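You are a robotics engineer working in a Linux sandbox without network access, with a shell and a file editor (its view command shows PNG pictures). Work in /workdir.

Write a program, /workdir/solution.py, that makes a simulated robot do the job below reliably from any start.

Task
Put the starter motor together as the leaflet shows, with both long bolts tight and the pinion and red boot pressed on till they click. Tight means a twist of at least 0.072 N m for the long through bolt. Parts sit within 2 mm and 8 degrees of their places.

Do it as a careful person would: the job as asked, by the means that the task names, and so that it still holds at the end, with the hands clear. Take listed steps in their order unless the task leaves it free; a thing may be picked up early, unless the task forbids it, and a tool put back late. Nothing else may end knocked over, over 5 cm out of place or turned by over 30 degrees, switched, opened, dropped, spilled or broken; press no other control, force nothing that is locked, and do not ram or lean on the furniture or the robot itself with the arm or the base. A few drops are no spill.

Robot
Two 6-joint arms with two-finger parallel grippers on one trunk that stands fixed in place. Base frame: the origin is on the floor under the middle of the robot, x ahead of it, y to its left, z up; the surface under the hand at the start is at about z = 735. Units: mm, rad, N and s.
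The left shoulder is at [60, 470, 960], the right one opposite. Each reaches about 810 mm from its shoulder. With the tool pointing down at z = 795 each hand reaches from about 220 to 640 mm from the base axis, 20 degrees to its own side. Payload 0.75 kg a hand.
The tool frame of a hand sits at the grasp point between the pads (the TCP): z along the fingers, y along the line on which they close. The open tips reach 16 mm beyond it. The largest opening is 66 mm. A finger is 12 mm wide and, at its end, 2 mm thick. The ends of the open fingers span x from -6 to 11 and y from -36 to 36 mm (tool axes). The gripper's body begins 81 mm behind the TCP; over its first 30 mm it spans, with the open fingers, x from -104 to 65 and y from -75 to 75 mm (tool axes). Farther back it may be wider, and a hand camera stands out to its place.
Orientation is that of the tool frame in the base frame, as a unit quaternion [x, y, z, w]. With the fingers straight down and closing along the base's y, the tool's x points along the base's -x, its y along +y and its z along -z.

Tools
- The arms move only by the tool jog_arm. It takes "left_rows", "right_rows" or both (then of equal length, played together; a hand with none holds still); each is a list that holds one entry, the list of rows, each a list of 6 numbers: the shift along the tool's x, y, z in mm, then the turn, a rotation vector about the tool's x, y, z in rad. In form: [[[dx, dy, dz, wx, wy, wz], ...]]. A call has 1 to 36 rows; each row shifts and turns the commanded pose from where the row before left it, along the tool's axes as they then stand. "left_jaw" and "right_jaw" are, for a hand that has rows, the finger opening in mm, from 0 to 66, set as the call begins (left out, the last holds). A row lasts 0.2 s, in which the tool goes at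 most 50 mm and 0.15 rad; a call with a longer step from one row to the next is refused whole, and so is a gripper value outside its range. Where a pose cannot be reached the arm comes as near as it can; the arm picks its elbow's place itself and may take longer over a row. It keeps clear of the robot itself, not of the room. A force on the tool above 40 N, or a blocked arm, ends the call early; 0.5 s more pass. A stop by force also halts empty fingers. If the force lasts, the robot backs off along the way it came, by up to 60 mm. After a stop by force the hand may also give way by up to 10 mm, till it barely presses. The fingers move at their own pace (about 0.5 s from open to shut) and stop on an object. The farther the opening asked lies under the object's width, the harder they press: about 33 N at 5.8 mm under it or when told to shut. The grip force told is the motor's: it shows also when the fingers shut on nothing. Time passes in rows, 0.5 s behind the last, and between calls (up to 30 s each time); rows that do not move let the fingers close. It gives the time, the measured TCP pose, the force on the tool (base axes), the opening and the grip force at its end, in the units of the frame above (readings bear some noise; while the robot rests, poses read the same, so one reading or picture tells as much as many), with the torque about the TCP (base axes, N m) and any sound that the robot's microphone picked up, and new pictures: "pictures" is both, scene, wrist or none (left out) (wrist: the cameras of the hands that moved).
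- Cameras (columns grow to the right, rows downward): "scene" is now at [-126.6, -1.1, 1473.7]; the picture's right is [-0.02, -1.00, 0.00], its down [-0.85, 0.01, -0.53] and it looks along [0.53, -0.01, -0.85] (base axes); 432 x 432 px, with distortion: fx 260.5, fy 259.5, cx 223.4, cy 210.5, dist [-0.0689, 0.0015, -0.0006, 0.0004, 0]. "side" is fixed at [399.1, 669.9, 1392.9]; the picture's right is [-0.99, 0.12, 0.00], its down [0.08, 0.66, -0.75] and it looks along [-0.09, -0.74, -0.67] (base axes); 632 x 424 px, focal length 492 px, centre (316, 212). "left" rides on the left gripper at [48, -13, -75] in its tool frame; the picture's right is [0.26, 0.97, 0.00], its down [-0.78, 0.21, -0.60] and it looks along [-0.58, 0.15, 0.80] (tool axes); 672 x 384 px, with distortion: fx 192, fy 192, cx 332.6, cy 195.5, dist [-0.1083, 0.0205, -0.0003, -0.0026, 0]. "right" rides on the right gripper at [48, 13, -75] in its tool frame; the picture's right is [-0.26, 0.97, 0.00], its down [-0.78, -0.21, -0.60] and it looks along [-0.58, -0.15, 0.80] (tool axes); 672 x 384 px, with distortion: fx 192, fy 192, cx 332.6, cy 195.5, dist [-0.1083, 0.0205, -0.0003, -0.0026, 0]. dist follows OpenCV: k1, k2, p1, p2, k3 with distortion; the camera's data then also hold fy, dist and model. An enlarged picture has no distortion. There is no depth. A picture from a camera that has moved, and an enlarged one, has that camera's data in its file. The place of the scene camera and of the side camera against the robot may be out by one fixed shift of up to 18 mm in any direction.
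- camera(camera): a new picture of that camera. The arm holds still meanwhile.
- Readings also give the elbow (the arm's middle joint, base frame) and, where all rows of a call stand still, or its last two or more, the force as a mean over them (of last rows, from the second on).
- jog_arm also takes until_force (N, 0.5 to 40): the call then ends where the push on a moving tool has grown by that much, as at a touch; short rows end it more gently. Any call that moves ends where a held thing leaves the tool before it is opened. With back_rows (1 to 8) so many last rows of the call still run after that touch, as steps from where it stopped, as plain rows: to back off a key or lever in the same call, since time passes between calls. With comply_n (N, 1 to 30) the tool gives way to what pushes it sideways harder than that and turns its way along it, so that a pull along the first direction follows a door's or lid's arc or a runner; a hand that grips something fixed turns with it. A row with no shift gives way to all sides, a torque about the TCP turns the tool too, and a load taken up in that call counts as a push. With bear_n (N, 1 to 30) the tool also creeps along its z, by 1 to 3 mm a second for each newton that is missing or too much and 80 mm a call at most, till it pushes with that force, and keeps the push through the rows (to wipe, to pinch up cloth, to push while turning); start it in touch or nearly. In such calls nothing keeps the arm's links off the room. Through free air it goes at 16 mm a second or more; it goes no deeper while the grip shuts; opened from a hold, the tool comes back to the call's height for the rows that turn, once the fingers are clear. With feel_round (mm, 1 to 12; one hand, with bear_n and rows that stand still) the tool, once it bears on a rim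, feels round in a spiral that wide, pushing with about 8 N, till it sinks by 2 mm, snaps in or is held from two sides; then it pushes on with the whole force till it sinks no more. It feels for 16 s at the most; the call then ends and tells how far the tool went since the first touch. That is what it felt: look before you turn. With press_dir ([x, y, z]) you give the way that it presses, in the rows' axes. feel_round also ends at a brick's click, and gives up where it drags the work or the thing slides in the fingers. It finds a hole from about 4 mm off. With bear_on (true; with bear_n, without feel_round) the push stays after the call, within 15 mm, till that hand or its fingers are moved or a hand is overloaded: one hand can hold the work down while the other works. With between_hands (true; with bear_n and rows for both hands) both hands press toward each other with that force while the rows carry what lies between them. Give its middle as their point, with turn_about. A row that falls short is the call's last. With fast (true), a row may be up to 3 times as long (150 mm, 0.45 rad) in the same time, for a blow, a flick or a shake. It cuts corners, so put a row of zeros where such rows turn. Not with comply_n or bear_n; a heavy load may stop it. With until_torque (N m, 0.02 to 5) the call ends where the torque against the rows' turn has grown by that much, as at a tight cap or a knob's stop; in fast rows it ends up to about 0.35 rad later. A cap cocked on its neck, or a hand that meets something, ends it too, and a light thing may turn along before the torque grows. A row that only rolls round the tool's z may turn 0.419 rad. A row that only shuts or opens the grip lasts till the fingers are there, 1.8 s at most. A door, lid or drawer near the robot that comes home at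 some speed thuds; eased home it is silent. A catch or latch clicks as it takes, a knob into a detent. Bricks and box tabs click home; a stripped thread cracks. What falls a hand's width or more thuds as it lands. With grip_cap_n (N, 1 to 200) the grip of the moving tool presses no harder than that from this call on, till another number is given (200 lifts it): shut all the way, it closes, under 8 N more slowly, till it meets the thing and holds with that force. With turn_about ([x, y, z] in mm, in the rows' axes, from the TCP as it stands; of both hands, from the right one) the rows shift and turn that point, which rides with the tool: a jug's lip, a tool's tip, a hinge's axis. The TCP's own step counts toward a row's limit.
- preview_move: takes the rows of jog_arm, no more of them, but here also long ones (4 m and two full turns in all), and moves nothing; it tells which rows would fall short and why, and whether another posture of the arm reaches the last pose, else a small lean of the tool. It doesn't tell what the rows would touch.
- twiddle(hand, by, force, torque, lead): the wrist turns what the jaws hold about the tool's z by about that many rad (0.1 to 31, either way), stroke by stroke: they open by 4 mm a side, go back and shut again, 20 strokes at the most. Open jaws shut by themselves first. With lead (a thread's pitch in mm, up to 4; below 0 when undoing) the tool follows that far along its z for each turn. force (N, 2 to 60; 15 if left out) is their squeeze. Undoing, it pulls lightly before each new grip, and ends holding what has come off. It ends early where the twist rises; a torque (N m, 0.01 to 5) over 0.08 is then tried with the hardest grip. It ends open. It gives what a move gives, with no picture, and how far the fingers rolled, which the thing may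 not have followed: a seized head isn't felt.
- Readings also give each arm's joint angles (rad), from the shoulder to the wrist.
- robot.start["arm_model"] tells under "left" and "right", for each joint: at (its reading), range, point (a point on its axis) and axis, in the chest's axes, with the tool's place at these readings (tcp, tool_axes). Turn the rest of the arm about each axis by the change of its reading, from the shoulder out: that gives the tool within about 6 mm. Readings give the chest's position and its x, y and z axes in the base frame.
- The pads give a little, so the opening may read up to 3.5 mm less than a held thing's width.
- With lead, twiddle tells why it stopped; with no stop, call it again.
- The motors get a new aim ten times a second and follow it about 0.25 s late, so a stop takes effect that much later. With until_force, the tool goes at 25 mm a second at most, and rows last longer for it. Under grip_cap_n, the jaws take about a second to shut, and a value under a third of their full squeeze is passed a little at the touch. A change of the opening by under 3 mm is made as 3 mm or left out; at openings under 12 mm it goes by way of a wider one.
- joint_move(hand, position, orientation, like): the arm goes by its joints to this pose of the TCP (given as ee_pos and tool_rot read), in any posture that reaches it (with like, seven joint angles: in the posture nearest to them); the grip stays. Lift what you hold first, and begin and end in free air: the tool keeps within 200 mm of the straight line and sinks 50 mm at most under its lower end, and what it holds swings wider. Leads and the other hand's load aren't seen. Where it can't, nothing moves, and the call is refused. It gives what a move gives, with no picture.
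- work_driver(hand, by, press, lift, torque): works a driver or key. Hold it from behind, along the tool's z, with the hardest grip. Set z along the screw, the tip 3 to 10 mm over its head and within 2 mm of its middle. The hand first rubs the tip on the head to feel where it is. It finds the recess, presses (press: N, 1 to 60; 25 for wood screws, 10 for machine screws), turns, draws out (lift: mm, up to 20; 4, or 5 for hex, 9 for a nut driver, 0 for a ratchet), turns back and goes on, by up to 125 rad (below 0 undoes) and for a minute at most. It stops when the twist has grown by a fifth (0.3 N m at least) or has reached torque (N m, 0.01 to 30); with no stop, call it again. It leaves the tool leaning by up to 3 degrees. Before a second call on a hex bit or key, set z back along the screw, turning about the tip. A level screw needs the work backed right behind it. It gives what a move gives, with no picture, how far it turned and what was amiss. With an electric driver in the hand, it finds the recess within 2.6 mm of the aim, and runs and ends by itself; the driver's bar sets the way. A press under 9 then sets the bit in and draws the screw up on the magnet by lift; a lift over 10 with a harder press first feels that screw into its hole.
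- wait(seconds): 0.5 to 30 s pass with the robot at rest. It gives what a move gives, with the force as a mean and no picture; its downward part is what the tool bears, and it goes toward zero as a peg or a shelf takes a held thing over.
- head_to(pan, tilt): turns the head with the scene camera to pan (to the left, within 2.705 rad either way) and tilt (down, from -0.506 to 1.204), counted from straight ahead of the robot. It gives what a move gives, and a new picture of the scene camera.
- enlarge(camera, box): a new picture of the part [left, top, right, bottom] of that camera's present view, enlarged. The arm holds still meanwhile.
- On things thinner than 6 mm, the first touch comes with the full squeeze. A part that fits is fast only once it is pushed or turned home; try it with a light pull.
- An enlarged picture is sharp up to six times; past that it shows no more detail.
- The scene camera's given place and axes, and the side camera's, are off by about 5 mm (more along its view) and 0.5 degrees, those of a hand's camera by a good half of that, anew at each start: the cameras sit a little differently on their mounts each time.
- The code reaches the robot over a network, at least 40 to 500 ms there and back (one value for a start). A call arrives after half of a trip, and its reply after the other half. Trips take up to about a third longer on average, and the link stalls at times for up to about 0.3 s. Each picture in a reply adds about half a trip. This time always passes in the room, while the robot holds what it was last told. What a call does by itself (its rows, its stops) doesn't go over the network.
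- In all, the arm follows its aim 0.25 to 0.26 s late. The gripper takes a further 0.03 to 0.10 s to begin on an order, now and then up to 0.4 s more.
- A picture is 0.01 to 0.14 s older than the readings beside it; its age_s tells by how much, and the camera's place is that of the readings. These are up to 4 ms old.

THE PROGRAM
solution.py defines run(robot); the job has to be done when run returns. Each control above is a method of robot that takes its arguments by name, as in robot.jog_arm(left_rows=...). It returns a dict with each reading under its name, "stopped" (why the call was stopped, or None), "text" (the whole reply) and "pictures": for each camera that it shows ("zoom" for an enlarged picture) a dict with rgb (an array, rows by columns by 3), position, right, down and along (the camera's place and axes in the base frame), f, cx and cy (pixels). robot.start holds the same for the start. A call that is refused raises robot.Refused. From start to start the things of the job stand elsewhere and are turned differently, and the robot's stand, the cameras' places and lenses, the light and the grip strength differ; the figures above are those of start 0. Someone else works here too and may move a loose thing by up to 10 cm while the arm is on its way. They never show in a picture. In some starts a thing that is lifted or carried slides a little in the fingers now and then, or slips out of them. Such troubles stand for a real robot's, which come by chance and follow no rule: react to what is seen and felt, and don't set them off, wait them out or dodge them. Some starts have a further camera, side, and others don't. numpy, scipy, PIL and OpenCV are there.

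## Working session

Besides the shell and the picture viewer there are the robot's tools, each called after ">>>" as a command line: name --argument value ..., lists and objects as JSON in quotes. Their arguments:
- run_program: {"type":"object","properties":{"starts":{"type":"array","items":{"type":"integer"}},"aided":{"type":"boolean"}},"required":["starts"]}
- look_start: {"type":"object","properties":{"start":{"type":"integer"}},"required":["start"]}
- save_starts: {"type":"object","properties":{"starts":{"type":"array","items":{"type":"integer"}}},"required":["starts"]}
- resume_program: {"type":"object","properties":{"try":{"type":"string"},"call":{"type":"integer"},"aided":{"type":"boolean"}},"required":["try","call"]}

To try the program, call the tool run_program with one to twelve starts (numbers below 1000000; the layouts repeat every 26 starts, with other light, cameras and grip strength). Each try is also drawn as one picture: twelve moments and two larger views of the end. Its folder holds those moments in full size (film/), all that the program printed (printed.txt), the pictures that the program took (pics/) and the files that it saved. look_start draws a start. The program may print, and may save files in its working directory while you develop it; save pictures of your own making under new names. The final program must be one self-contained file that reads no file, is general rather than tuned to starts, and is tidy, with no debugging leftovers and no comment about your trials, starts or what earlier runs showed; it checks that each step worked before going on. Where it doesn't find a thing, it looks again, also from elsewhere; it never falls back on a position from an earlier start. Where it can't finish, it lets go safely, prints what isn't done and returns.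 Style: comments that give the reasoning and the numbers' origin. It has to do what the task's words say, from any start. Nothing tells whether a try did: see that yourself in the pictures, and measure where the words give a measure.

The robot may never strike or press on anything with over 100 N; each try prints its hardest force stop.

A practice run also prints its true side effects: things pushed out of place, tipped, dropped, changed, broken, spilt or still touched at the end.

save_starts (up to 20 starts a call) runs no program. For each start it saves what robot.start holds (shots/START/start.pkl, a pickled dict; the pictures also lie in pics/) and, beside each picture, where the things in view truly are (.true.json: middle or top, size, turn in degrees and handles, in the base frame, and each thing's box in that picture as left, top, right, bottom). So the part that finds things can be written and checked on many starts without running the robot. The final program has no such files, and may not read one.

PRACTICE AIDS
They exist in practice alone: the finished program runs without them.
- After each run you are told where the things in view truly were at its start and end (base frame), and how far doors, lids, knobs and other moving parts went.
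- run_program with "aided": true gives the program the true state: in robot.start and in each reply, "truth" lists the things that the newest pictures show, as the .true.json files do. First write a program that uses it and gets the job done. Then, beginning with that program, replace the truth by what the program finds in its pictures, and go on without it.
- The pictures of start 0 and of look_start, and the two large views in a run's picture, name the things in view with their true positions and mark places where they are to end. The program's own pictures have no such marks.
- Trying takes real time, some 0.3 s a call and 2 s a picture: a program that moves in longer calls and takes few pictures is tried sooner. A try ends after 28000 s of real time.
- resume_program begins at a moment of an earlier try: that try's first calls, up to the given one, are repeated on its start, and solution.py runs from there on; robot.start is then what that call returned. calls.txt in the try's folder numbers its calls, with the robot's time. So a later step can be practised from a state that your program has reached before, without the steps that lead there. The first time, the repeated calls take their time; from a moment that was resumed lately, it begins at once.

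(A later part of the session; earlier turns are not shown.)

```bash
cd /workdir; cat src/a_geom.py src/b_shapes.py src/c_view.py
```

```text
import math

import cv2
import numpy as np
from scipy.spatial import ConvexHull
from scipy.spatial.transform import Rotation

# ---------------------------------------------------------------------------
# Poses: 4 x 4 matrices, lengths in mm
# ---------------------------------------------------------------------------

X, Y, Z = np.eye(3)
DEG = math.pi / 180


def unit(v):
    v = np.asarray(v, float)
    return v / (np.linalg.norm(v, axis=-1, keepdims=True) + 1e-12)


def rot(vector):
    return cv2.Rodrigues(np.asarray(vector, float))[0]


def rotvec(matrix):
    return Rotation.from_matrix(matrix).as_rotvec()


def pose(position=(0, 0, 0), axes=np.eye(3)):
    T = np.eye(4)
    T[:3, :3] = axes
    T[:3, 3] = position
    return T


def inv(T):
    return pose(-T[:3, :3].T @ T[:3, 3], T[:3, :3].T)


def apply(T, points):
    return np.asarray(points, float) @ T[:3, :3].T + T[:3, 3]


def spin(angle):
    return pose(axes=rot(Z * angle))


def up(height):
    return pose(Z * height)


def nudge(T, step):
    """T shifted by step[:3] and turned about its own origin by step[3:]."""
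    return pose(T[:3, 3] + step[:3], rot(step[3:]) @ T[:3, :3])


def gap(A, B):
    """The step that takes A to B."""
    return np.r_[B[:3, 3] - A[:3, 3], rotvec(B[:3, :3] @ A[:3, :3].T)]


def angle_between(a, b):
    return math.atan2(np.linalg.norm(np.cross(a, b)), np.dot(a, b))


def align(a, b):
    """The least rotation that takes direction a to direction b."""
    axis = np.cross(a, b)
    if np.linalg.norm(axis) < 1e-9:
        axis = np.cross(a, X if abs(a[0]) < 0.9 else Y)
    return rot(unit(axis) * angle_between(a, b))


def wrap(angle, period=2 * math.pi):
    return (angle + period / 2) % period - period / 2


def heading(T):
    return math.atan2(T[1, 0], T[0, 0])


# ---------------------------------------------------------------------------
# Solid models: they tell which edges a camera sees
# ---------------------------------------------------------------------------

class Lathe:
    """A solid of revolution about local z. The profile is a list of (r, z)
    corners; a third entry 0 marks a corner that shows no sharp edge."""

    def __init__(self, profile, at=(0, 0)):
        self.at = np.array([at[0], at[1], 0.0])
        self.corners = np.array([(*c, 1)[:3] for c in profile], float)
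        self.start = self.corners[:, :2]
        self.span = np.roll(self.start, -1, 0) - self.start
        real = self.start[:, 0] + self.start[:, 0] + self.span[:, 0] > 0
        self.start, self.span = self.start[real], self.span[real]

    def edges(self, eye, pitch):
        """Points and tangents on the corner circles and the outlines of the walls."""
        points, tangents = [], []
        for r, z, sharp in self.corners:
            if sharp and r > 0:
                n = max(10, int(2 * math.pi * r / pitch))
                a = (np.arange(n) + 0.5) * 2 * math.pi / n
                points.append(np.c_[r * np.cos(a), r * np.sin(a), np.full(n, z)])
                tangents.append(np.c_[-np.sin(a), np.cos(a), np.zeros(n)])
        e = eye - self.at
        for (r, z), (dr, dz) in zip(self.start, self.span):
            if abs(dz) < 1.5:
                continue
            c = (r + (e[2] - z) * dr / dz) / (math.hypot(e[0], e[1]) + 1e-9)
            if abs(c) < 0.97:
                n = max(2, int(abs(dz) / pitch))
                s = (np.arange(n) + 0.5) / n
                for a in math.atan2(e[1], e[0]) + np.array([-1, 1]) * math.acos(c):
                    out = np.array([math.cos(a), math.sin(a), 0])
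                    points.append(np.outer(r + s * dr, out) + np.outer(z + s * dz, Z))
                    tangents.append(np.tile(unit(dr * out + dz * Z), (n, 1)))
        if not points:
            return np.zeros((0, 3)), np.zeros((0, 3))
        return np.vstack(points) + self.at, np.vstack(tangents)

    def hit(self, eye, rays):
        """For each ray eye + t * ray, the first t > 0 on the surface, else inf."""
        e = eye - self.at
        (r, z), (dr, dz) = self.start.T, self.span.T
        rr = (rays[:, :2] ** 2).sum(1)[:, None]
        er = (rays[:, :2] @ e[:2])[:, None]
        ee = e[:2] @ e[:2]
        rz = rays[:, 2:] + 1e-12
        flat = np.abs(dz) < 1e-9
        t = (z[flat] - e[2]) / rz
        s = (np.sqrt(np.maximum(ee + 2 * er * t + rr * t * t, 0)) - r[flat]) / dr[flat]
        found = [np.where((s >= 0) & (s <= 1) & (t > 0), t, np.inf)]
        r, z, dz, slope = r[~flat], z[~flat], dz[~flat], dr[~flat] / dz[~flat]
        r0, r1 = r + slope * (e[2] - z), slope * rz
        a, b, c = rr - r1 * r1 + 1e-12, er - r0 * r1, ee - r0 * r0
        square = b * b - a * c
        root = np.sqrt(np.maximum(square, 0))
        for t in ((-b - root) / a, (-b + root) / a):
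            s = (e[2] + t * rz - z) / dz
            found.append(np.where((square > 0) & (s >= 0) & (s <= 1) & (t > 0), t, np.inf))
        return np.hstack(found).min(1)


class Hull:
    """A convex solid, given by its corners."""

    def __init__(self, corners, drawn=True):
        hull = ConvexHull(np.asarray(corners, float))
        self.corners = hull.points
        self.planes = np.unique(hull.equations.round(5), axis=0)
        self.lines = []
        for i, near in enumerate(hull.neighbors if drawn else []):
            for k, j in enumerate(near):
                if i < j and hull.equations[i, :3] @ hull.equations[j, :3] < 0.9:
                    self.lines.append(hull.points[np.delete(hull.simplices[i], k)])

    def edges(self, eye, pitch):
        points, tangents = [np.zeros((0, 3))], [np.zeros((0, 3))]
        for a, b in self.lines:
            n = max(1, int(np.linalg.norm(b - a) / pitch))
            points.append(a + np.outer((np.arange(n) + 0.5) / n, b - a))
            tangents.append(np.tile(unit(b - a), (n, 1)))
        return np.vstack(points), np.vstack(tangents)

    def hit(self, eye, rays):
        rate = rays @ self.planes[:, :3].T + 1e-12
        t = -(self.planes[:, :3] @ eye + self.planes[:, 3]) / rate
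        enter = np.where(rate < 0, t, -np.inf).max(1)
        leave = np.where(rate > 0, t, np.inf).min(1)
        return np.where((enter < leave) & (enter > 0), enter, np.inf)


def prism(outline, z0, z1, drawn=True):
    return Hull([(x, y, z) for x, y in outline for z in (z0, z1)], drawn)


def box(x0, x1, y0, y1, z0, z1, drawn=True):
    return prism([(x0, y0), (x1, y0), (x1, y1), (x0, y1)], z0, z1, drawn)


def depth_along(bodies, eye, rays):
    """First hit of each ray on any of the bodies: (solids, pose) pairs."""
    t = np.full(len(rays), np.inf)
    for solids, T in bodies:
        local_eye, local_rays = apply(inv(T), eye), rays @ T[:3, :3]
        for solid in solids:
            t = np.minimum(t, solid.hit(local_eye, local_rays))
    return t


def visible_edges(solids, T, view, pitch, others=()):
    """The edge points and tangents (model frame) of a body that the view shows."""
    eye = apply(inv(T), view.eye)
    points, tangents = map(np.vstack, zip(*(s.edges(eye, pitch) for s in solids)))
    world = apply(T, points)
    keep = view.shows(world, 3)
    points, tangents, world = points[keep], tangents[keep], world[keep]
    rays = world - view.eye
    reach = np.linalg.norm(rays, axis=1)
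    # A ray that grazes a round wall meets it a little before the outline: try
    # a ray 0.12 mm to either side, and take the point if either gets there.
    side = unit(np.cross(rays, tangents @ T[:3, :3].T))
    own = [depth_along([(solids, T)], view.eye, rays + k * 0.12 * side) for k in (-1, 1)]
    keep = np.maximum(*own) > 1 - 0.3 / reach
    # What other bodies hide is known less well, so keep 0.8 mm from their outlines.
    if others:
        for k in (-1, 1):
            keep[keep] = depth_along(others, view.eye, (rays + k * 0.8 * side)[keep]) > 1 - 1.0 / reach[keep]
    return points[keep], tangents[keep]


# ---------------------------------------------------------------------------
# Pictures, and fitting a model's edges to them
# ---------------------------------------------------------------------------

def camera_pose(picture):
    axes = np.c_[picture["right"], picture["down"], picture["along"]]
    return pose(picture["position"], Rotation.from_matrix(axes).as_matrix())


class View:
    """A picture and the pose T of the camera that took it."""

    def __init__(self, picture, T=None):
        self.rgb = picture["rgb"]
        self.height, self.width = self.rgb.shape[:2]
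        self.f = np.array([picture["f"], picture.get("fy", picture["f"])], float)
        self.centre = np.array([picture["cx"], picture["cy"]], float) + PIXEL_ORIGIN
        self.dist = picture.get("dist")
        self.T = camera_pose(picture) if T is None else T
        self._slopes = {}

    @property
    def eye(self):
        return self.T[:3, 3]

    def project(self, points):
        local = (np.asarray(points, float) - self.eye) @ self.T[:3, :3]
        xy = local[..., :2] / np.maximum(local[..., 2:], 1e-3)
        if self.dist is not None:
            k1, k2, p1, p2, k3 = self.dist
            x, y = xy[..., 0], xy[..., 1]
            r2 = np.minimum(x * x + y * y, 6.0)
            g = 1 + r2 * (k1 + r2 * (k2 + r2 * k3))
            xy = np.stack([x * g + 2 * p1 * x * y + p2 * (r2 + 2 * x * x),
                           y * g + p1 * (r2 + 2 * y * y) + 2 * p2 * x * y], -1)
        return xy * self.f + self.centre

    def rays(self, pixels):
        xy = (np.asarray(pixels, float).reshape(-1, 2) - self.centre) / self.f
        if self.dist is not None:
            xy = cv2.undistortPoints(xy[:, None], np.eye(3), np.asarray(self.dist, float))[:, 0]
        return unit(np.c_[xy, np.ones(len(xy))] @ self.T[:3, :3].T)

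    def shows(self, points, margin=0):
        u, v = np.moveaxis(self.project(points), -1, 0)
        ahead = (np.asarray(points, float) - self.eye) @ self.T[:3, 2] > 5
        return ahead & (u >= margin) & (v >= margin) & (u < self.width - 1 - margin) & (v < self.height - 1 - margin)

    def scale(self, point):
        """Pixels per mm at a point."""
        return self.f[0] / max((point - self.eye) @ self.T[:3, 2], 5.0)

    def slopes(self, blur):
        """The colour gradient as a tensor (xx, xy, yy). It is taken on a log
        scale, so that it does not depend on the light, with colour counted
        double, since shading and wood grain change brightness more than hue."""
        if blur not in self._slopes:
            log = np.log(cv2.GaussianBlur(self.rgb.astype(np.float32), (0, 0), blur) + 25)
            grey = log.mean(2, keepdims=True)
            log = grey + 2 * (log - grey)
            gx, gy = (cv2.Scharr(log, cv2.CV_32F, *d) * (blur / 32) for d in ((1, 0), (0, 1)))
            self._slopes[blur] = np.dstack([(gx * gx).mean(2), (gx * gy).mean(2), (gy * gy).mean(2)])
        return self._slopes[blur]

    def strength(self, pixels, normals, blur):
        """How much the picture changes across edges with these normals, less
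        what it changes along them. pixels: (edges, trials, 2)."""
        pixels = pixels.astype(np.float32)
        t = cv2.remap(self.slopes(blur), pixels[..., 0], pixels[..., 1], cv2.INTER_LINEAR)
        nx, ny = normals[:, :1].astype(np.float32), normals[:, 1:].astype(np.float32)
        across = t[..., 0] * nx * nx + 2 * t[..., 1] * nx * ny + t[..., 2] * ny * ny
        along = t[..., 0] + t[..., 2] - across
        return np.sqrt(np.maximum(across - 4 * along, 0))


PIXEL_ORIGIN = 0.0
# A step of some 7 % in brightness gives this strength; grain stays well under it.
EDGE_LEVEL = 0.025


def edge_pixels(view, T, points, tangents):
    world = apply(T, points)
    pixels = view.project(world)
    run = unit(view.project(world + 0.05 * tangents @ T[:3, :3].T) - pixels)
    return pixels, np.c_[-run[:, 1], run[:, 0]]


def saturate(strength):
    return strength ** 2 / (strength ** 2 + EDGE_LEVEL ** 2)


def nearest_edges(view, pixels, normals, reach, blur):
    """For each edge point: the offset along its normal to the likeliest edge
    in the picture within about `reach` pixels, and a weight for it."""
    offsets = np.arange(-math.ceil(2.5 * reach + 1), math.ceil(2.5 * reach + 1) + 0.1, 0.5)
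    s = view.strength(pixels[:, None] + offsets[None, :, None] * normals[:, None], normals, blur)
    left, mid, right = s[:, :-2], s[:, 1:-1], s[:, 2:]
    peak = (mid > left) & (mid >= right)
    where = offsets[1:-1] + 0.25 * (left - right) / np.minimum(left - 2 * mid + right, -1e-9) * peak
    weight = peak * saturate(mid) * np.exp(-0.5 * (where / reach) ** 2)
    total = weight.sum(1) + 1e-9
    return (weight * where).sum(1) / total, total / (total + 0.3)


def best_shift(view, pixels, normals, radius, step, blur):
    """The shift of the whole outline that lays it best on edges, and its score."""
    ticks = np.arange(-math.ceil(radius / step), math.ceil(radius / step) + 1) * step
    shifts = np.stack(np.meshgrid(ticks, ticks), -1).reshape(-1, 2)
    shifts = shifts[np.linalg.norm(shifts, axis=1) <= radius + step / 2][:32000]
    score = saturate(view.strength(pixels[:, None] + shifts[None], normals, blur)).mean(0)
    return shifts[score.argmax()], score.max()


def pixel_jacobian(view, world, normals, pivot):
    """How far each edge point moves along its normal for each part of a step."""
    base = view.project(world)
    gradient = np.stack([((view.project(world + 0.01 * d) - base) * normals).sum(1) for d in (X, Y, Z)], 1) / 0.01
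    return np.hstack([gradient, np.cross(world - pivot, gradient)])


def fit_edges(solids, T, views, spread, others=(), start=4.0, anchor=None):
    """Refine the pose T of a body on the edges in the views. spread: how far
    (3 mm, 3 rad, along the world's axes) the pose may lie from the anchor.
    Returns the pose, the share of its edges found, and the pose's covariance."""
    anchor = T if anchor is None else anchor
    prior = np.diag(1 / np.square(spread)) if np.ndim(spread) == 1 else np.linalg.inv(spread)
    reaches = [r for r in (12.0, 8.0, 5.5, 4.0, 2.8, 2.0, 1.4, 1.0) if r <= start] + [0.8]
    share, H = 0.0, prior
    for stage, reach in enumerate(reaches):
        if stage % 3 == 0:
            edges = [visible_edges(solids, T, v, 3 / v.scale(T[:3, 3]), others) for v in views]
        for _ in range(2):
            H, g, found = prior.copy(), prior @ gap(T, anchor), []
            for view, (points, tangents) in zip(views, edges):
                if len(points) < 8:
                    continue
                pixels, normals = edge_pixels(view, T, points, tangents)
                offset, weight = nearest_edges(view, pixels, normals, reach, 1.0 if reach < 3 else 2.0)
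                J = pixel_jacobian(view, apply(T, points), normals, T[:3, 3])
                # Neighbouring points err together, so each counts as if 1.5 px unsure.
                w = weight / max(1.5, reach) ** 2
                H += J.T @ (J * w[:, None])
                g += J.T @ (w * offset)
                found.append(weight)
            T = nudge(T, np.linalg.solve(H, g))
            share = float(np.concatenate(found).mean()) if found else 0.0
    return T, share, np.linalg.inv(H)


def slide_to_edges(solids, T, view, radius, others=()):
    """Move T across the line of sight, by up to radius mm, to where its edges fit best."""
    scale = view.scale(T[:3, 3])
    points, tangents = visible_edges(solids, T, view, 5 / scale, others)
    if len(points) < 8:
        return T, 0.0
    every = max(1, len(points) // 250)
    pixels, normals = edge_pixels(view, T, points[::every], tangents[::every])
    step = max(1.5, radius * scale / 30)
    shift, score = best_shift(view, pixels, normals, radius * scale, step, 2.0 if step < 3 else 3.0)
    centre = apply(T, points.mean(0))
    old, new = view.rays([view.project(centre), view.project(centre) + shift])
    return nudge(T, np.r_[(new - old) * np.linalg.norm(centre - view.eye), 0, 0, 0]), score
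```

```bash
cd /workdir; cat src/d_arm.py src/e_parts.py dev/helpers.py dev/env.py dev/build.sh
```

```text
# ---------------------------------------------------------------------------
# One arm: kinematics, its errors, and moves that allow for joint friction
# ---------------------------------------------------------------------------

HAND_LENGTH = 200.0  # wrist centre to TCP, from the arm model
MOVING_JOINTS = [0, 1, 3, 4, 5, 6]  # the model's third joint is rigid


class Trouble(Exception):
    """A step did not go as it should."""


class Arm:
    """Joint angles q are always as the motors read them. The true hand lies
    where the model puts it for q plus offsets, which `calibrate` finds."""

    def __init__(self, robot, side):
        self.robot, self.side = robot, side
        self.sign = 1 if side == "left" else -1
        model = robot.start["arm_model"][side]
        chest = pose(robot.start["chest position"], np.array(robot.start["chest axes"]).T)
        self.rest = np.array(model["at"])[MOVING_JOINTS]
        self.limits = np.array(model["range"])[MOVING_JOINTS]
        self.points = apply(chest, np.array(model["point"])[MOVING_JOINTS])
        self.axes = unit(np.array(model["axis"])[MOVING_JOINTS] @ chest[:3, :3].T)
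        self.home = chest @ pose(model["tcp"], Rotation.from_matrix(np.array(model["tool_axes"]).T).as_matrix())
        self.shoulder = self.points[1]
        self.take(robot.start)
        self.aim = self.read
        self.jaw = self.width
        self.lens = robot.start["pictures"][side]
        self.told_mount = inv(self.read) @ camera_pose(self.lens)
        self.mount = self.told_mount
        self.errors = np.zeros(len(ERROR_SPREAD))
        # Command minus angle at the end of a forward and of a backward move of
        # each joint: friction plus sag. First guesses; every move updates them.
        self.lag = np.array([[4, 10, 14, 6, 4, 5], [-4, -33, -5, -6, -10, -5]]) * 1e-3

    # -- kinematics

    def forward(self, q, jacobian=False):
        R, t, axes, points = np.eye(3), np.zeros(3), [], []
        for axis, point, turn in zip(self.axes, self.points, q - self.rest):
            axes.append(R @ axis)
            points.append(R @ point + t)
            step = rot(axis * turn)
            t, R = t + R @ (point - step @ point), R @ step
        T = pose(t, R) @ self.home
        if not jacobian:
            return T
        axes, arms = np.array(axes).T, (T[:3, 3] - np.array(points)).T
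        return T, np.vstack([axes[[1, 2, 0]] * arms[[2, 0, 1]] - axes[[2, 0, 1]] * arms[[1, 2, 0]], axes])

    def offsets(self, q, errors=None):
        """True minus read joint angles: a fixed part, and sag under the hand's weight."""
        errors = self.errors if errors is None else errors
        T, J = self.forward(q, True)
        lever = J[2] + np.cross(J[3:].T, -0.5 * HAND_LENGTH * T[:3, 2])[:, 2]
        return errors[:6] + errors[6:12] * lever / 400 + errors[12:18] * np.tanh(lever / 15)

    def true_pose(self, q, errors=None):
        return self.forward(q + self.offsets(q, errors))

    def inverse(self, T, q):
        """The angles near q at which the model gives T; None if it is out of reach."""
        scale = np.array([1, 1, 1, HAND_LENGTH, HAND_LENGTH, HAND_LENGTH])
        q = np.array(q, float)
        for _ in range(40):
            now, J = self.forward(q, True)
            miss, J = gap(now, T) * scale, J * scale[:, None]
            if np.abs(miss).max() < 0.01:
                return q
            step = np.linalg.solve(J.T @ J + np.eye(6), J.T @ miss)
            q += step * min(1, 0.3 / np.abs(step).max())
        return None

    def solve(self, T, q=None):
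        """The read angles that bring the true hand to T."""
        q = self.q if q is None else q
        true = self.inverse(T, q + self.offsets(q))
        return None if true is None else true - self.offsets(true - self.offsets(q))

    # -- readings

    def take(self, reply):
        def get(name):
            return np.array(reply[f"{self.side}_{name}"], float)

        self.reply = reply
        self.read = pose(get("ee_pos"), Rotation.from_quat(get("tool_rot")).as_matrix())
        # The pose is given more finely than the angles are.
        coarse = get("joint angles")[MOVING_JOINTS]
        fine = self.inverse(self.read, coarse)
        self.q = coarse if fine is None or np.abs(fine - coarse).max() > 0.02 else fine
        self.force, self.width = get("contact_force"), float(get("grip_width"))
        self.grip_force = float(get("grip_force"))
        return reply

    @property
    def tool(self):
        return self.true_pose(self.q)

    # -- pictures

    def view_of(self, picture):
        read = camera_pose(picture) @ inv(self.told_mount)
        q = self.inverse(read, self.q)
        q = self.q if q is None else q
        view = View(picture, self.true_pose(q) @ self.mount)
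        view.q, view.tool = q, view.T @ inv(self.mount)
        return view

    def look(self, points=None):
        """A picture: the whole field, or enlarged to just hold these points."""
        if points is None:
            return self.view_of(self.robot.camera(camera=self.side)["pictures"][self.side])
        frame = zoom_frame(View(self.lens, self.tool @ self.mount), points)
        return self.view_of(self.robot.enlarge(camera=self.side, box=frame)["pictures"]["zoom"])

    # -- moves

    def play(self, aims, jaw=None, **options):
        """Run the commanded pose through these poses, one row each."""
        if jaw is not None:
            self.jaw = float(np.clip(jaw, 0, 66))
            options[f"{self.side}_jaw"] = self.jaw
        path = [self.aim]
        for aim in aims:
            step = gap(path[-1], aim)
            parts = max(1, math.ceil(np.linalg.norm(step[:3]) / 48), math.ceil(np.linalg.norm(step[3:]) / 0.145))
            path += [nudge(path[-1], step * (k + 1) / parts) for k in range(parts)]
        while len(path) > 1:
            piece, path = path[:37], path[36:]
            steps = [inv(a) @ b for a, b in zip(piece, piece[1:])]
            rows = [[*map(float, s[:3, 3]), *map(float, rotvec(s[:3, :3]))] for s in steps]
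            self.take(self.robot.jog_arm(**{f"{self.side}_rows": [rows]}, **options))
            self.aim = piece[-1]
            if self.reply["stopped"]:
                self.aim = self.read
                break
        return self.reply

    def follow(self, angles, hold=0, **options):
        """Take the joints through these angles. Each command leads its joint by
        the joint's lag; a joint that is to stay gets the middle of its dead
        band, where it does not creep."""
        start, aims = self.q, []
        for before, q in zip([start] + angles, angles):
            way = np.clip((q - before) / 0.0004, -1, 1)
            lead = self.lag.mean(0) + way * (self.lag[0] - self.lag[1]) / 2
            aims.append(self.forward(q + lead))
        self.play(aims + aims[-1:] * hold, **options)
        if not self.reply["stopped"]:
            self.learn(q + lead - self.q, way, self.q - start)
        return self.reply

    def learn(self, lag, way, moved):
        for j in np.flatnonzero(np.abs(way) == 1):
            row = int(way[j] < 0)
            slid = moved[j] * way[j] > 0.002
            # A joint that stuck only shows that its lag is at least so large.
            if slid or (lag[j] - self.lag[row, j]) * way[j] > 0:
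                self.lag[row, j] += 0.7 * np.clip(lag[j] - self.lag[row, j], -0.008, 0.008)

    def line(self, T, step=35.0, turn=0.12):
        """Joint angles along the straight way to T, easing into the end."""
        start = self.tool
        whole = gap(start, T)
        n = max(1, math.ceil(np.linalg.norm(whole[:3]) / step), math.ceil(np.linalg.norm(whole[3:]) / turn))
        shares = [(k + 1) / n for k in range(n)]
        if np.linalg.norm(whole[:3]) / n > 8:
            shares[-1:] = [1 - 0.5 / n, 1 - 0.15 / n, 1]
        angles, q = [], self.q
        for share in shares:
            q = self.solve(nudge(start, whole * share), q)
            if q is None:
                raise Trouble(f"the {self.side} arm cannot reach")
            angles.append(q)
        return angles

    def go(self, T, step=35.0, **options):
        return self.follow(self.line(T, step), **options)

    def relax(self, **options):
        return self.follow([self.q], **options)


# Offsets, sag and play of the six joints (rad), as far as the makers' "2 to 6 degrees" lets them go.
ERROR_SPREAD = np.r_[[0.015, 0.015, 0.015, 0.04, 0.03, 0.06], [0.01] * 6, [0.004] * 6]


def zoom_frame(view, points):
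    """The box in the camera's whole field that holds the points, in the field's own shape."""
    pixels = view.project(points)
    size = np.array([view.width, view.height])
    low, high = np.clip(pixels.min(0), 0, size), np.clip(pixels.max(0), 0, size)
    half = size * np.clip(((high - low) / size).max(), 1 / 6, 1) / 2
    middle = np.clip((low + high) / 2, half, size - half)
    return [int(round(v)) for v in (*(middle - half), *(middle + half))]


def ball(centre, radius):
    """Points that stand for a ball, to frame a picture with."""
    return np.asarray(centre) + radius * CUBE_DIRECTIONS


CUBE_DIRECTIONS = unit([d for d in np.array(np.meshgrid(*[[-1, 0, 1]] * 3)).reshape(3, -1).T if d.any()])


def hand_axes(yaw, tilt, roll=0.0):
    """Tool axes with the fingers down and the camera looking along yaw; tilt
    leans the fingers toward yaw, roll leans them sideways."""
    return rot(Z * yaw) @ rot(-Y * tilt) @ rot(X * roll) @ np.diag([-1.0, 1.0, -1.0])


# ---------------------------------------------------------------------------
# The parts, measured on enlarged pictures. Each model stands on z = 0.
# ---------------------------------------------------------------------------

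def circle(r, z, at):
    return Lathe([(r, z - 0.01), (r + 0.01, z, 0), (r, z, 0)], at)


EAR = 34.0  # from the motor's axis to each bolt, along the bracket's y
STUD = -40.0  # the terminal stud, along the bracket's x
FOOT = prism([(25, -17.9), (44.1, -30), (52, -27.9), (52, 27.9), (44.1, 30), (25, 17.9)], 0, 6.45)
FOOT.lines = [line for line in FOOT.lines if line[:, 0].max() > 26 and line[:, 2].max() > 1]
BRACKET = [
    Lathe([(4.4, 0, 0), (30, 0, 0), (30, 10.1), (25.1, 10.1, 0), (25.1, 16.6), (24.2, 17.4), (23.05, 17.4),
           (23.05, 6.8, 0), (13.7, 6.8, 0), (13.7, 12), (11.85, 12), (11.3, 11.3), (11.3, 7.5, 0), (4.95, 7.5),
           (4.4, 6.8)]),
    Lathe([(0, 6.8, 0), (6.95, 6.8), (6.95, 10.1), (3, 10.1, 0), (3, 21.5, 0), (2, 22.5), (0, 22.5, 0)], (STUD, 0)),
    FOOT, box(-48, -26, -8, 8, 0, 6.8, False),
    *(Lathe([(2.4, 0, 0), (6.83, 0, 0), (6.83, 10.5), (4.25, 10.5), (2.4, 8.7)], (0, y)) for y in (-EAR, EAR)),
    *(Lathe([(0, 6.8, 0), (1.97, 6.8, 0), (1.97, 17.2, 0), (1.13, 18.5), (0, 18.5, 0)], (x, 0)) for x in (-18, 18)),
    *(circle(3.27, 6.45, (44.1, y)) for y in (-20, 20))]


# ---- dev helpers
import pickle
np.set_printoptions(precision=2,suppress=True,linewidth=170)
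LOG=[]
def slim(r): return {k:v for k,v in r.items() if k not in('pictures','text')}
def save(robot,name='log.pkl'):
    pickle.dump(dict(start=dict(robot.start),log=LOG),open(name,'wb'))
def say(A,tag=''):
    print(tag,A.side,A.tool[:3,3],'F',A.force,'w',A.width,A.reply['stopped'] or '','t',A.reply.get('clock'))
def rawzoom(A,pts,tag,**kw):
    frame=zoom_frame(View(A.lens,A.tool@A.mount),pts)
    z=A.robot.enlarge(camera=A.side,box=frame)['pictures']['zoom']
    LOG.append(dict(tag=tag,arm=A.side,pic=z,r=slim(A.reply),**kw)); return z
def jgo(A,T,**kw):
    "joint-space move"
    yaw=math.atan2(*(T[:2,3]-HAND_LENGTH*T[:2,2]-A.shoulder[:2])[::-1])
    q0=np.array([-A.sign*yaw,0.6,1.4,0,1.0,0.0]); Tq=A.forward(q0); a=inv(Tq)@T
    q0[5]=-A.sign*0+math.atan2(a[1,0],a[0,0])*np.sign(A.axes[5]@A.home[:3,2])
    q=A.solve(T,q0)
    if q is None or np.any(q<A.limits[:,0]+.05) or np.any(q>A.limits[:,1]-.05) or q[4]<0.15: print('skip',T[:3,3],q); return False
    n=int(max(np.abs(q-A.q).max()/0.11,np.linalg.norm(T[:3,3]-A.tool[:3,3])/35))+1
    A.follow([A.q+(q-A.q)*s for s in [*np.arange(1,n)/n,1-.5/n,1-.15/n,1]],**kw); return True
def look_pose(A,P,yaw,tilt,dist,roll=0,ray=(-0.2,0,0.98)):
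    R=hand_axes(yaw*DEG,tilt*DEG,roll*DEG)
    return pose(np.array(P)-R@(A.mount[:3,3]+unit(ray)*dist),R)
"""exec all src parts into this namespace"""
import glob, pickle, sys, os, time
for _f in sorted(glob.glob('/workdir/src/[a-y]_*.py')):
    exec(compile(open(_f).read(), _f, 'exec'))
np.set_printoptions(precision=2,suppress=True,linewidth=170)
def load(run,name='log.pkl'):
    return pickle.load(open(glob.glob(f'/workdir/runs/{run:03d}_*/{name}')[0],'rb'))
def draw(view,bodies,k=2,others=(),pitch=None,crop=None,cols=((0,255,0),(255,0,255),(0,255,255),(255,128,0))):
    im=cv2.resize(view.rgb[...,::-1],None,fx=k,fy=k,interpolation=cv2.INTER_CUBIC)
    allp=[]
    for i,(solids,T) in enumerate(bodies):
        p,t=visible_edges(solids,T,view,pitch or 4/view.scale(T[:3,3]),[b for j,b in enumerate(bodies) if j!=i]+list(others))
        px=(view.project(apply(T,p))+0.5)*k-0.5; allp.append(px)
        for u,v in px: cv2.circle(im,(int(u*16),int(v*16)),10,cols[i%len(cols)],-1,cv2.LINE_AA,4)
    if crop is not None and len(allp[0]):
        c=(allp[0].min(0)+allp[0].max(0))/2
        return cv2.getRectSubPix(im,crop,(float(int(c[0])),float(int(c[1]))))
    return im
def sheet(ims,cols,out='/tmp/a.png',scale=1):
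    h=max(i.shape[0] for i in ims); w=max(i.shape[1] for i in ims); rows=(len(ims)+cols-1)//cols
    M=np.zeros((rows*h,cols*w,3),np.uint8)
    for k,i in enumerate(ims): M[k//cols*h:k//cols*h+i.shape[0],k%cols*w:k%cols*w+i.shape[1]]=i
    if scale!=1: M=cv2.resize(M,None,fx=scale,fy=scale,interpolation=cv2.INTER_AREA)
    cv2.imwrite(out,M)
def label(im,s):
    cv2.putText(im,str(s),(2,13),0,0.45,(0,0,0),3); cv2.putText(im,str(s),(2,13),0,0.45,(0,255,255),1); return im
def loads(run,name='log.pkl'):
    return {int(f.split('start')[1].split('/')[0]):pickle.load(open(f,'rb')) for f in sorted(glob.glob(f'/workdir/runs/{run:03d}_*/{name}'))}
PAL=[(255,0,0),(0,160,0),(0,0,255),(200,0,200),(0,160,200),(90,90,90),(200,160,0),(0,0,0)]
def plot(series,xr,yr,w=330,h=240,title=''):
    im=np.full((h,w,3),255,np.uint8); f=lambda x,y:(int((x-xr[0])/(xr[1]-xr[0])*w),int(h-(y-yr[0])/(yr[1]-yr[0])*h))
    def ticks(r):
        s=10**np.floor(np.log10((r[1]-r[0])/3)); s*=[1,2,5][int(np.searchsorted([2,5],(r[1]-r[0])/3/s,'right'))]; return np.arange(np.ceil(r[0]/s),r[1]/s)*s
    for x in ticks(xr): cv2.line(im,f(x,yr[0]),f(x,yr[1]),(215,)*3); cv2.putText(im,'%g'%x,(f(x,0)[0],h-3),0,.33,(0,0,0))
    for y in ticks(yr): cv2.line(im,f(xr[0],y),f(xr[1],y),(215,)*3); cv2.putText(im,'%g'%y,(1,f(0,y)[1]),0,.33,(0,0,0))
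    for k,s in enumerate(series):
        for x,y in s: cv2.circle(im,f(x,y),2,PAL[k%8],-1)
    cv2.putText(im,title,(30,12),0,.4,(0,0,0)); cv2.rectangle(im,(0,0),(w-1,h-1),(0,0,0)); return im
#!/bin/bash
# build.sh [test file]  : solution.py = src parts (+ dev helpers + test)
cd /workdir
if [ -z "$1" ]; then cat src/[a-z]_*.py > solution.py; else cat src/[a-y]_*.py dev/helpers.py "$1" > solution.py; fi
python3 -m py_compile solution.py && rm -rf __pycache__
```

```bash
cd /workdir; cat dev/parts.py dev/shape.py dev/s0.py dev/fing.py dev/errm.py dev/layouts.py
```

```text
exec(open('/workdir/dev/s0.py').read())
def O(P): return type('o',(),P)
M={}
def part(name,run,at,yaw,P,fixed=(),pick=None,T0=None,rot_sd=.004):
    def deco(f): M[name]=(f,run,at,yaw,P,fixed,pick,T0,rot_sd); return f
    return deco
@part('bearing',10,(355,70,753),0,dict(R=11,H=7,Rc=10.4,zc=6.4,r1=9.4,r2=6,r3=4.9,rh=4.1,zh=6.2),('H',))
def _(P):
    g=O(P); return [Lathe([(g.rh,0,0),(g.R,0),(g.R,g.zc),(g.Rc,g.H),(g.r1,g.H),(g.r2,g.H),(g.r3,g.H),(g.rh,g.zh)])]
@part('shim',10,(355,-125,753),0,dict(R=9,H=1.6,Rc=8.7,zc=1.3,r3=4.8,rh=4.4,zh=1.2,z0=0.),('H',))
def _(P):
    g=O(P); return [Lathe([(g.rh,g.z0),(g.R,g.z0),(g.R,g.zc),(g.Rc,g.H),(g.r3,g.H),(g.rh,g.zh)])]
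@part('cover',10,(393,-205,745),12+90,dict(R=28.5,z0=4.,z1=10.,Rb=12,zb=21,Rc=11.3,H=22,r3=5,rh=4.2,zh=21.2,ye=34,re=6.8,ze=10.5,ze0=4.,rc=3.7,rk=2.7,zk=9.5),('H',))
def _(P):
    g=O(P); return [Lathe([(g.rh,0,0),(24,0,0),(24,g.z0,0),(g.R,g.z0),(g.R,g.z1),(g.Rb,g.z1,0),(g.Rb,g.zb),(g.Rc,g.H),(g.r3,g.H),(g.rh,g.zh)])]+[Lathe([(g.rk,g.ze0,0),(g.re,g.ze0),(g.re,g.ze),(g.rc,g.ze),(g.rk,g.zk)],(0,s*g.ye)) for s in(-1,1)]
@part('pinion',10,(557,29,735),0,dict(R=11,rr=8.6,z1=10.,Rb=5.8,H=13,r3=4,rh=3.3,zh=12.3,a=0.,w=0.8,w2=1.8),('H',))
def _(P):
    g=O(P); S=[Lathe([(g.rh,0,0),(g.rr,0,0),(g.rr,g.z1,0),(g.Rb,g.z1,0),(g.Rb,g.H),(g.r3,g.H),(g.rh,g.zh)])]
    return S
@part('bolt',10,(485,-235,745),0,dict(r=2.3,z1=70.,R=4.5,z2=73.,Rc=3.6,H=74),('H',))
def _(P):
    g=O(P); return [Lathe([(0,50,0),(g.r,50,0),(g.r,g.z1,0),(g.R,g.z1),(g.R,g.z2,0),(g.Rc,g.H),(0,g.H,0)])]
@part('boot',10,(323,73,752.5),0,dict(R=7.5,z1=12.5,R2=6.9,z2=15.5,R3=3,H=18,r3=4,rh=2.9,zh=1.),(),(0,1,2),'lying',.3)
def _(P):
    g=O(P); return [Lathe([(0,12,0),(g.rh,12,0),(g.rh,g.zh),(g.r3,0),(g.R,0),(g.R,g.z1),(g.R2,g.z2),(g.R3,g.H,0),(0,g.H,0)])]
@part('holder',12,(355,145,753),0,dict(R=22.5,z0=0.,z1=2.,rh=11.3,xp=18,rp=2.3,H=9,yo=21.3,yi=9.2,w=7.4,t=.9),('H',))
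def _(P):
    g=O(P); S=[Lathe([(g.rh,g.z0),(g.R,g.z0),(g.R,g.z1),(g.rh,g.z1)])]+[circle(g.rp,g.z1,(s*g.xp,0)) for s in(-1,1)]
    for s in(-1,1):
        S+=[box(-g.w,g.w,s*(g.yo-g.t),s*g.yo,g.z1,g.H)]+[box(k*(g.w-g.t),k*g.w,s*g.yi,s*g.yo,g.z1,g.H) for k in(-1,1)]
    return S
@part('ring',12,(355,225,753),0,dict(R=28.5,r=25.6,H=2.8,c=.7),('H',))
def _(P):
    g=O(P); return [Lathe([(g.r+g.c,0,0),(g.R-g.c,0,0),(g.R,g.c),(g.R,g.H-g.c),(g.R-g.c,g.H,0),(g.r+g.c,g.H,0),(g.r,g.H-g.c),(g.r,g.c)])]
@part('housing',12,(322,310,735),0,dict(R=27,r=25.4,H=56,z0=0.),('H',))
def _(P):
    g=O(P); return [Lathe([(g.r,0,0),(g.R,g.z0),(g.R,g.H),(g.r,g.H),(g.r,45,0),(19,45,0),(19,15,0),(g.r,15,0)])]
@part('armature',12,(515,226,745),0,dict(r0=3.9,z1=13.,rc=7.8,z2=25.,rw=15.5,z3=31.,R=17.5,z4=59.,z5=62.,z6=66.,rk=5.5,z7=69.,rs=3.9,z8=88.,rt=3,H=100),('H',))
def _(P):
    g=O(P); return [Lathe([(0,0,0),(g.r0,0,0),(g.r0,g.z1,0),(g.rc,g.z1),(g.rc,g.z2,0),(g.rw,g.z3-3,0),(g.rw,g.z3,0),(g.R,g.z3),(g.R,g.z4),(g.rw,g.z4,0),(g.rw,g.z5),(g.rk,g.z6,0),(g.rk,g.z7),(g.rs,g.z7,0),(g.rs,g.z8),(g.rt,g.z8,0),(g.rt,g.H-1,0),(g.rt-1,g.H),(0,g.H,0)])]
@part('brush',12,(484,-100,745),160,dict(a=5.,b=6.,H=11.5,xd=.8,yd=0.,rd=1.7,zd=12.),('H',),(1,2,3))
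def _(P):
    g=O(P); return [box(-g.a,g.a,-g.b,g.b,0,g.H),Lathe([(0,g.H,0),(g.rd,g.H,0),(g.rd,g.zd),(0,g.zd,0)],(g.xd,g.yd))]
ims=[]
for name in sys.argv[1:]:
    f,run,at,yaw,P,fixed,pick,T0,sd=M[name]; G=groups(run,name)
    if pick: G=[G[i] for i in pick]
    B=pose(at)@spin(yaw*DEG)
    if T0=='lying': B=pose(at,align(Z,unit([0.25,1,0])))@up(-9)
    S=f(P)
    for o in G:
        best=None
        for B1 in ([B] if T0 is None else [pose(at,align(Z,[math.cos(a),math.sin(a),0]))@up(-9) for a in np.arange(0,6.28,.3)]):
            T,s=slide_to_edges(S,B1,o['views'][0],5,o['others']); T,s,C=fit_edges(S,T,o['views'],[2,2,.3,sd,sd,.1],o['others'],8,anchor=B1)
            if best is None or s>best[0]: best=(s,T,B1)
        o.update(T=best[1],anchor=best[2],spread=[1,1,.1,sd/2,sd/2,.1])
    print(name,end=' '); P=shape_fit(f,P,[k for k in P if k not in fixed],G,iters=9,reach=(6,5,4,3,2,1.5,1.2,1,1),psig=1.5); S=f(P)
    print('  ',[(o['T'][:3,3]-o['anchor'][:3,3]).round(1).tolist() for o in G])
    for o in G[1:3] if name!='armature' else G[:1]: ims+=[draw(v,[(S,o['T'])],k=1,pitch=.6,crop=(440,380)) for v in (o['views'] if name!='armature' else o['views'][1:])]
sheet(ims,3)
def shape_fit(make,P,free,obs,iters=8,reach=(2,1.5,1.2,1,1,.8,.8,.8),spread=(20,20,20,.3,.3,.3),psig=1.0,pix=False):
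    """obs: list of dict(views=[..],T=,others=()); make(P)->solids. Joint fit of shape and poses (edges re-sampled; shape Jacobian by nearest matching)."""
    from scipy.spatial import cKDTree
    P=dict(P); P0=dict(P); n=len(free)
    for it in range(iters):
        rc=reach[min(it,len(reach)-1)]
        per=make.__code__.co_argcount>1
        if not per: S=make(P); Sd=[make({**P,k:P[k]+0.003}) for k in free]
        Hs=np.eye(n)/psig**2; gs=np.array([P0[k]-P[k] for k in free])/psig**2; back=[]; sh=[]
        for o in obs:
            T=o['T']; sp=o.get('spread',spread); H=np.diag(1/np.square(sp)); g=H@gap(T,o.get('anchor',T)); B=np.zeros((6,n))
            for v in o['views']:
                pitch=3/v.scale(T[:3,3])
                if per: S=make(P,v); Sd=[make({**P,k:P[k]+0.003},v) for k in free]
                p,t=visible_edges(S,T,v,pitch,o.get('others',()))
                if len(p)<8: continue
                px,nm=edge_pixels(v,T,p,t); d,w=nearest_edges(v,px,nm,rc,1.0); sh.append(w.mean()); w=w/2.25
                J=pixel_jacobian(v,apply(T,p),nm,T[:3,3]); eye=apply(inv(T),v.eye)
                K=np.zeros((len(p),n))
                for j,s in enumerate(Sd):
                    q,tq=map(np.vstack,zip(*(x.edges(eye,pitch) for x in s)))
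                    dd,ii=cKDTree(np.c_[q,tq*.5]).query(np.c_[p,t*.5])
                    K[:,j]=np.where(dd<0.02,((v.project(apply(T,q[ii]))-px)*nm).sum(1)/0.003,0)
                H+=J.T@(J*w[:,None]); g+=J.T@(w*d); B+=J.T@(K*w[:,None]); Hs+=K.T@(K*w[:,None]); gs+=K.T@(w*d)
            Hi=np.linalg.inv(H); Hs-=B.T@Hi@B; gs-=B.T@Hi@g; back.append((Hi,g,B))
        ds=np.linalg.solve(Hs,gs)
        for k,x in zip(free,ds): P[k]+=x
        for o,(Hi,g,B) in zip(obs,back): o['T']=nudge(o['T'],Hi@(g-B@ds))
    sd=np.sqrt(np.diag(np.linalg.inv(Hs)))
    print('share %.3f'%np.mean(sh),', '.join('%s=%.2f(%.2f)'%(k,P[k],s) for k,s in zip(free,sd)))
    return P
def rz_map(obs,at=(0,0),rr=(0,32),zz=(-2,26),res=0.1,solids=None):
    r=np.arange(*rr,res); z=np.arange(*zz,res); R,Zz=np.meshgrid(r,z); acc=np.zeros(R.shape); cnt=0
    for o in obs:
        for v in o['views']:
            for a in np.arange(0,6.28,0.21):
                p=np.stack([R*np.cos(a)+at[0],R*np.sin(a)+at[1],Zz],-1); w=apply(o['T'],p)
                px=v.project(w); t=o['T'][:3,:3]@[-np.sin(a),np.cos(a),0]
                m=w.mean((0,1)); run=unit(v.project(m+0.05*t)-v.project(m)); nm=np.tile([-run[1],run[0]],(len(z),1))
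                acc+=saturate(v.strength(px,nm,0.7)*0.6); cnt+=1
    im=acc/cnt; im=(im/im.max())**1.5
    k=int(round(25*res*(32/(rr[1]-rr[0]))**.5)) or 1
    im=cv2.cvtColor(cv2.resize((im*255).astype(np.uint8)[::-1],None,fx=k,fy=k,interpolation=cv2.INTER_CUBIC),cv2.COLOR_GRAY2BGR)
    for x in range(int(rr[0]),int(rr[1]),2):
        u=int(((x-rr[0])/res+.5)*k); cv2.line(im,(u,0),(u,6),(0,255,255)); cv2.putText(im,str(x),(u-6,18),0,0.35,(0,255,255))
        for y in range(int(zz[0]),int(zz[1]),2): im[min(im.shape[0]-1,int((len(z)-.5-(y-zz[0])/res)*k)),u]=(0,0,255)
    for y in range(int(zz[0]),int(zz[1]),2):
        u=int((len(z)-.5-(y-zz[0])/res)*k); cv2.line(im,(0,u),(6,u),(0,255,255)); cv2.putText(im,str(y),(8,u+4),0,0.35,(0,255,255))
    return im
"""start 0: arms with known calibration"""
exec(open('/workdir/dev/env.py').read()); exec(open('/workdir/dev/shape.py').read())
class Rb: pass
def arms(D):
    rb=Rb(); rb.start=D['start']; AR={s:Arm(rb,s) for s in('left','right')}
    AR['right'].errors[:6]=np.array([-.9,-.4,.5,2.2,-.2,-4.9])*DEG; AR['left'].errors[:6]=np.array([-.9,-.3,.4,2.6,-.9,3.3])*DEG
    if os.path.exists('/workdir/dev/err0.pkl'):
        for s,e in pickle.load(open('/workdir/dev/err0.pkl','rb')).items(): AR[s].errors=e
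    for s,p in(('left',(48.27,-13.6,-75.23)),('right',(45.52,12.06,-69.87))): AR[s].mount=pose(p,AR[s].told_mount[:3,:3])
    return AR
def fingers(w):
    return [Hull([(x,s*(w/2+y),z) for x,y,z in [(9,-.3,16.3),(-2,-.3,16.3),(9,2,16.3),(-2,2,16.3),(23,4,-45),(-24,4,-45),(23,28,-45),(-24,28,-45)]],False) for s in(-1,1)]
def groups(run,tag):
    D=load(run); AR=arms(D); G=[]
    for e in D['log']:
        if e['tag'] in(tag,tag+'_tile'):
            A=AR[e['arm']]; A.take(e['r']); v=A.view_of(e['pic'])
            if e['tag']==tag: G.append(dict(views=[],arm=A,others=[(fingers(66),v.tool)]))
            G[-1]['views'].append(v)
    return G
exec(open('/workdir/dev/env.py').read()); exec(open('/workdir/dev/shape.py').read())
class Rb: pass
D=load(12); rb=Rb(); rb.start=D['start']; AR={s:Arm(rb,s) for s in('left','right')}
def make(P,v):
    g=type('o',(),P); h=v.open/2
    S=[Hull([(x,s*(h+y),z) for x,y,z in [(8.5,g.y0,16),(g.xt,g.y0,16),(g.xo,g.t0,16),(g.xt,g.t0,16),(g.xa,g.y1,-4),(g.xb,g.y1,-4),(g.xa2,g.t1,-4),(g.xb,g.t1,-4)]]) for s in(-1,1)]
    for H in S: H.lines=[l for l in H.lines if l[:,2].max()>0 and (l[0,0]>3)==(l[1,0]>3) and not (abs(l[0,1])<h+1.2)!=(abs(l[1,1])<h+3 and l[1,2]<0 or abs(l[1,1])<h+1.2) and 1 or l[:,2].min()>0]
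    for H,s in zip(S,(-1,1)):
        c=H.corners; H.lines=[c[[a,b]] for a,b in((0,1),(0,2),(1,5),(2,6),(0,4))]
    return S
P=dict(xt=-1.4,xo=8.5,y0=0,t0=1.7,xa=12.6,xa2=12.6,xb=-8.1,y1=1.9,t1=10.6)
obs=[]
for (side,A),d in zip(AR.items(),([.7,-.3,-1.06],[-.7,-1.04,5.06])):
    vs=[]
    for e in D['log']:
        if e['tag']=='own' and e['arm']==side and e['r'][side+'_grip_width']>10:
            v=View(e['pic'],np.eye(4)); v.open=e['r'][side+'_grip_width']; vs.append(v)
    obs.append(dict(views=vs,T=inv(nudge(A.told_mount,np.r_[d,0,0,0])),anchor=inv(A.told_mount),spread=(6,6,6,.001,.001,.001)))
if __name__=='__main__':
    P=shape_fit(make,P,list(P),obs,iters=14,reach=(6,6,6,4,4,3,3,2,1.5,1,1),psig=3)
    for o,A in zip(obs,AR.values()): print(inv(o['T'])[:3,3],A.told_mount[:3,3],gap(A.told_mount,inv(o['T']))[3:]/DEG,[v.open for v in o['views']])
    sheet([draw(v,[(make(P,v),o['T'])],k=1) for o in obs for v in o['views'][:2]+o['views'][-1:]],3,scale=.66)
exec(open('/workdir/dev/s0.py').read())
from scipy.optimize import least_squares
B=pose([412,-30,745])
if not os.path.exists('/tmp/cal.pkl'):
    out=[]
    for run in (7,10):
        D=load(run); AR=arms(D)
        for e in D['log']:
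            if run==10 and e['tag']!='bracket': continue
            A=AR[e['arm']]; A.take(e['r']); v=A.view_of(e['pic']); oth=[(fingers(66),v.tool)]
            T,s=slide_to_edges(BRACKET,B,v,10,oth); T,s,C=fit_edges(BRACKET,T,[v],[10,10,10,.1,.1,.1],oth,5.5); T,s,C=fit_edges(BRACKET,T,[v],[10,10,10,.1,.1,.1],oth,2)
            out.append((e['arm'],v.q,inv(v.T)@T,s,C))
    pickle.dump(out,open('/tmp/cal.pkl','wb'))
out=pickle.load(open('/tmp/cal.pkl','rb')); AR=arms(load(7)); ERR={}
print('share',np.round([o[3] for o in out],2)); print('sd',np.median([np.sqrt(np.diag(o[4])) for o in out],0)*[1,1,1,57,57,57])
for side,A in AR.items():
    data=[o for o in out if o[0]==side]
    for name,sig in [('off',[1]*6+[0]*12+[0]*6),('+mount',[1]*6+[0]*12+[1]*6),('+sag',[1]*12+[0]*6+[1]*6),('+play',[1]*6+[0]*6+[1]*12),('all',[1]*24)]:
        s=np.r_[[.05]*6,[.03]*6,[.02]*6,[.3]*3,[.005]*3]*sig+1e-9
        def res(x):
            r=[gap(B,A.true_pose(q,(x*s)[:18])@nudge(A.mount,(x*s)[18:])@T)/np.r_[[.3]*3,[.003]*3] for _,q,T,_,_ in data]
            return np.r_[np.ravel(r),x]
        o=least_squares(res,np.zeros(24),loss='soft_l1'); r=o.fun[:-24].reshape(-1,6)*np.r_[[.3]*3,[.003/DEG]*3]; x=o.x*s
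        print(side,name,'rms',np.sqrt((r**2).mean(0)))
    print('  off',x[:6]/DEG,'sag',x[6:12]/DEG,'play',x[12:18]/DEG,'mount',x[18:21],x[21:]/DEG); ERR[side]=x[:18]
pickle.dump(ERR,open('/workdir/dev/err0.pkl','wb'))
import pickle, numpy as np, cv2, json, glob
def things(i):
    th={}
    for f in glob.glob(f'/workdir/shots/{i}/pics/*.true.json'):
        for t in json.load(open(f))['things']:
            if 'centre' in t and 'size' in t: th[(t['name'],tuple(t['centre']))]=t
    return list(th.values())
if __name__=='__main__':
  S=0.42
  tiles=[]
  for i in range(26):
    im=np.full((int(520*S),int(900*S),3),255,np.uint8)
    def px(p): return (int((450-p[1])*S),int((680-p[0])*S))
    for t in sorted(things(i),key=lambda t:-t['size'][0]*t['size'][1]):
        c=np.array(t['centre'][:2]); a=np.radians(t.get('yaw',0)); sx,sy,sz=t['size']
        if t.get('tilt',0)>60: sx=sz
        R=np.array([[np.cos(a),-np.sin(a)],[np.sin(a),np.cos(a)]])
        pts=np.array([px(c+R@[x*sx/2,y*sy/2]) for x,y in((1,1),(1,-1),(-1,-1),(-1,1))])
        n=t['name']
        col={'boot':(0,0,255),'pinion':(255,0,0),'armature':(0,128,255),'housing':(0,0,0),'cover':(0,160,0),'brush':(200,0,200)}.get(n.split()[-1],(150,150,150))
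        if col==(150,150,150): cv2.polylines(im,[pts],True,col,1)
        else: cv2.fillPoly(im,[pts],col)
        if t.get('tilt',0) not in (0,) and 'boot' not in n: cv2.putText(im,str(t.get('tilt')),px(c+[-25,0]),0,0.35,(0,0,255))
    for sy in (470,-470): cv2.circle(im,px([60,sy]),int(600*S),(200,220,200),1)
    cv2.putText(im,str(i),(2,14),0,0.5,(0,0,0)); cv2.rectangle(im,(0,0),im.shape[1::-1],(0,0,0))
    tiles.append(im)
  tiles+= [tiles[0]*0]*2
  cv2.imwrite('/tmp/a.png',np.vstack([np.hstack(tiles[k:k+4]) for k in range(0,28,4)]))
```

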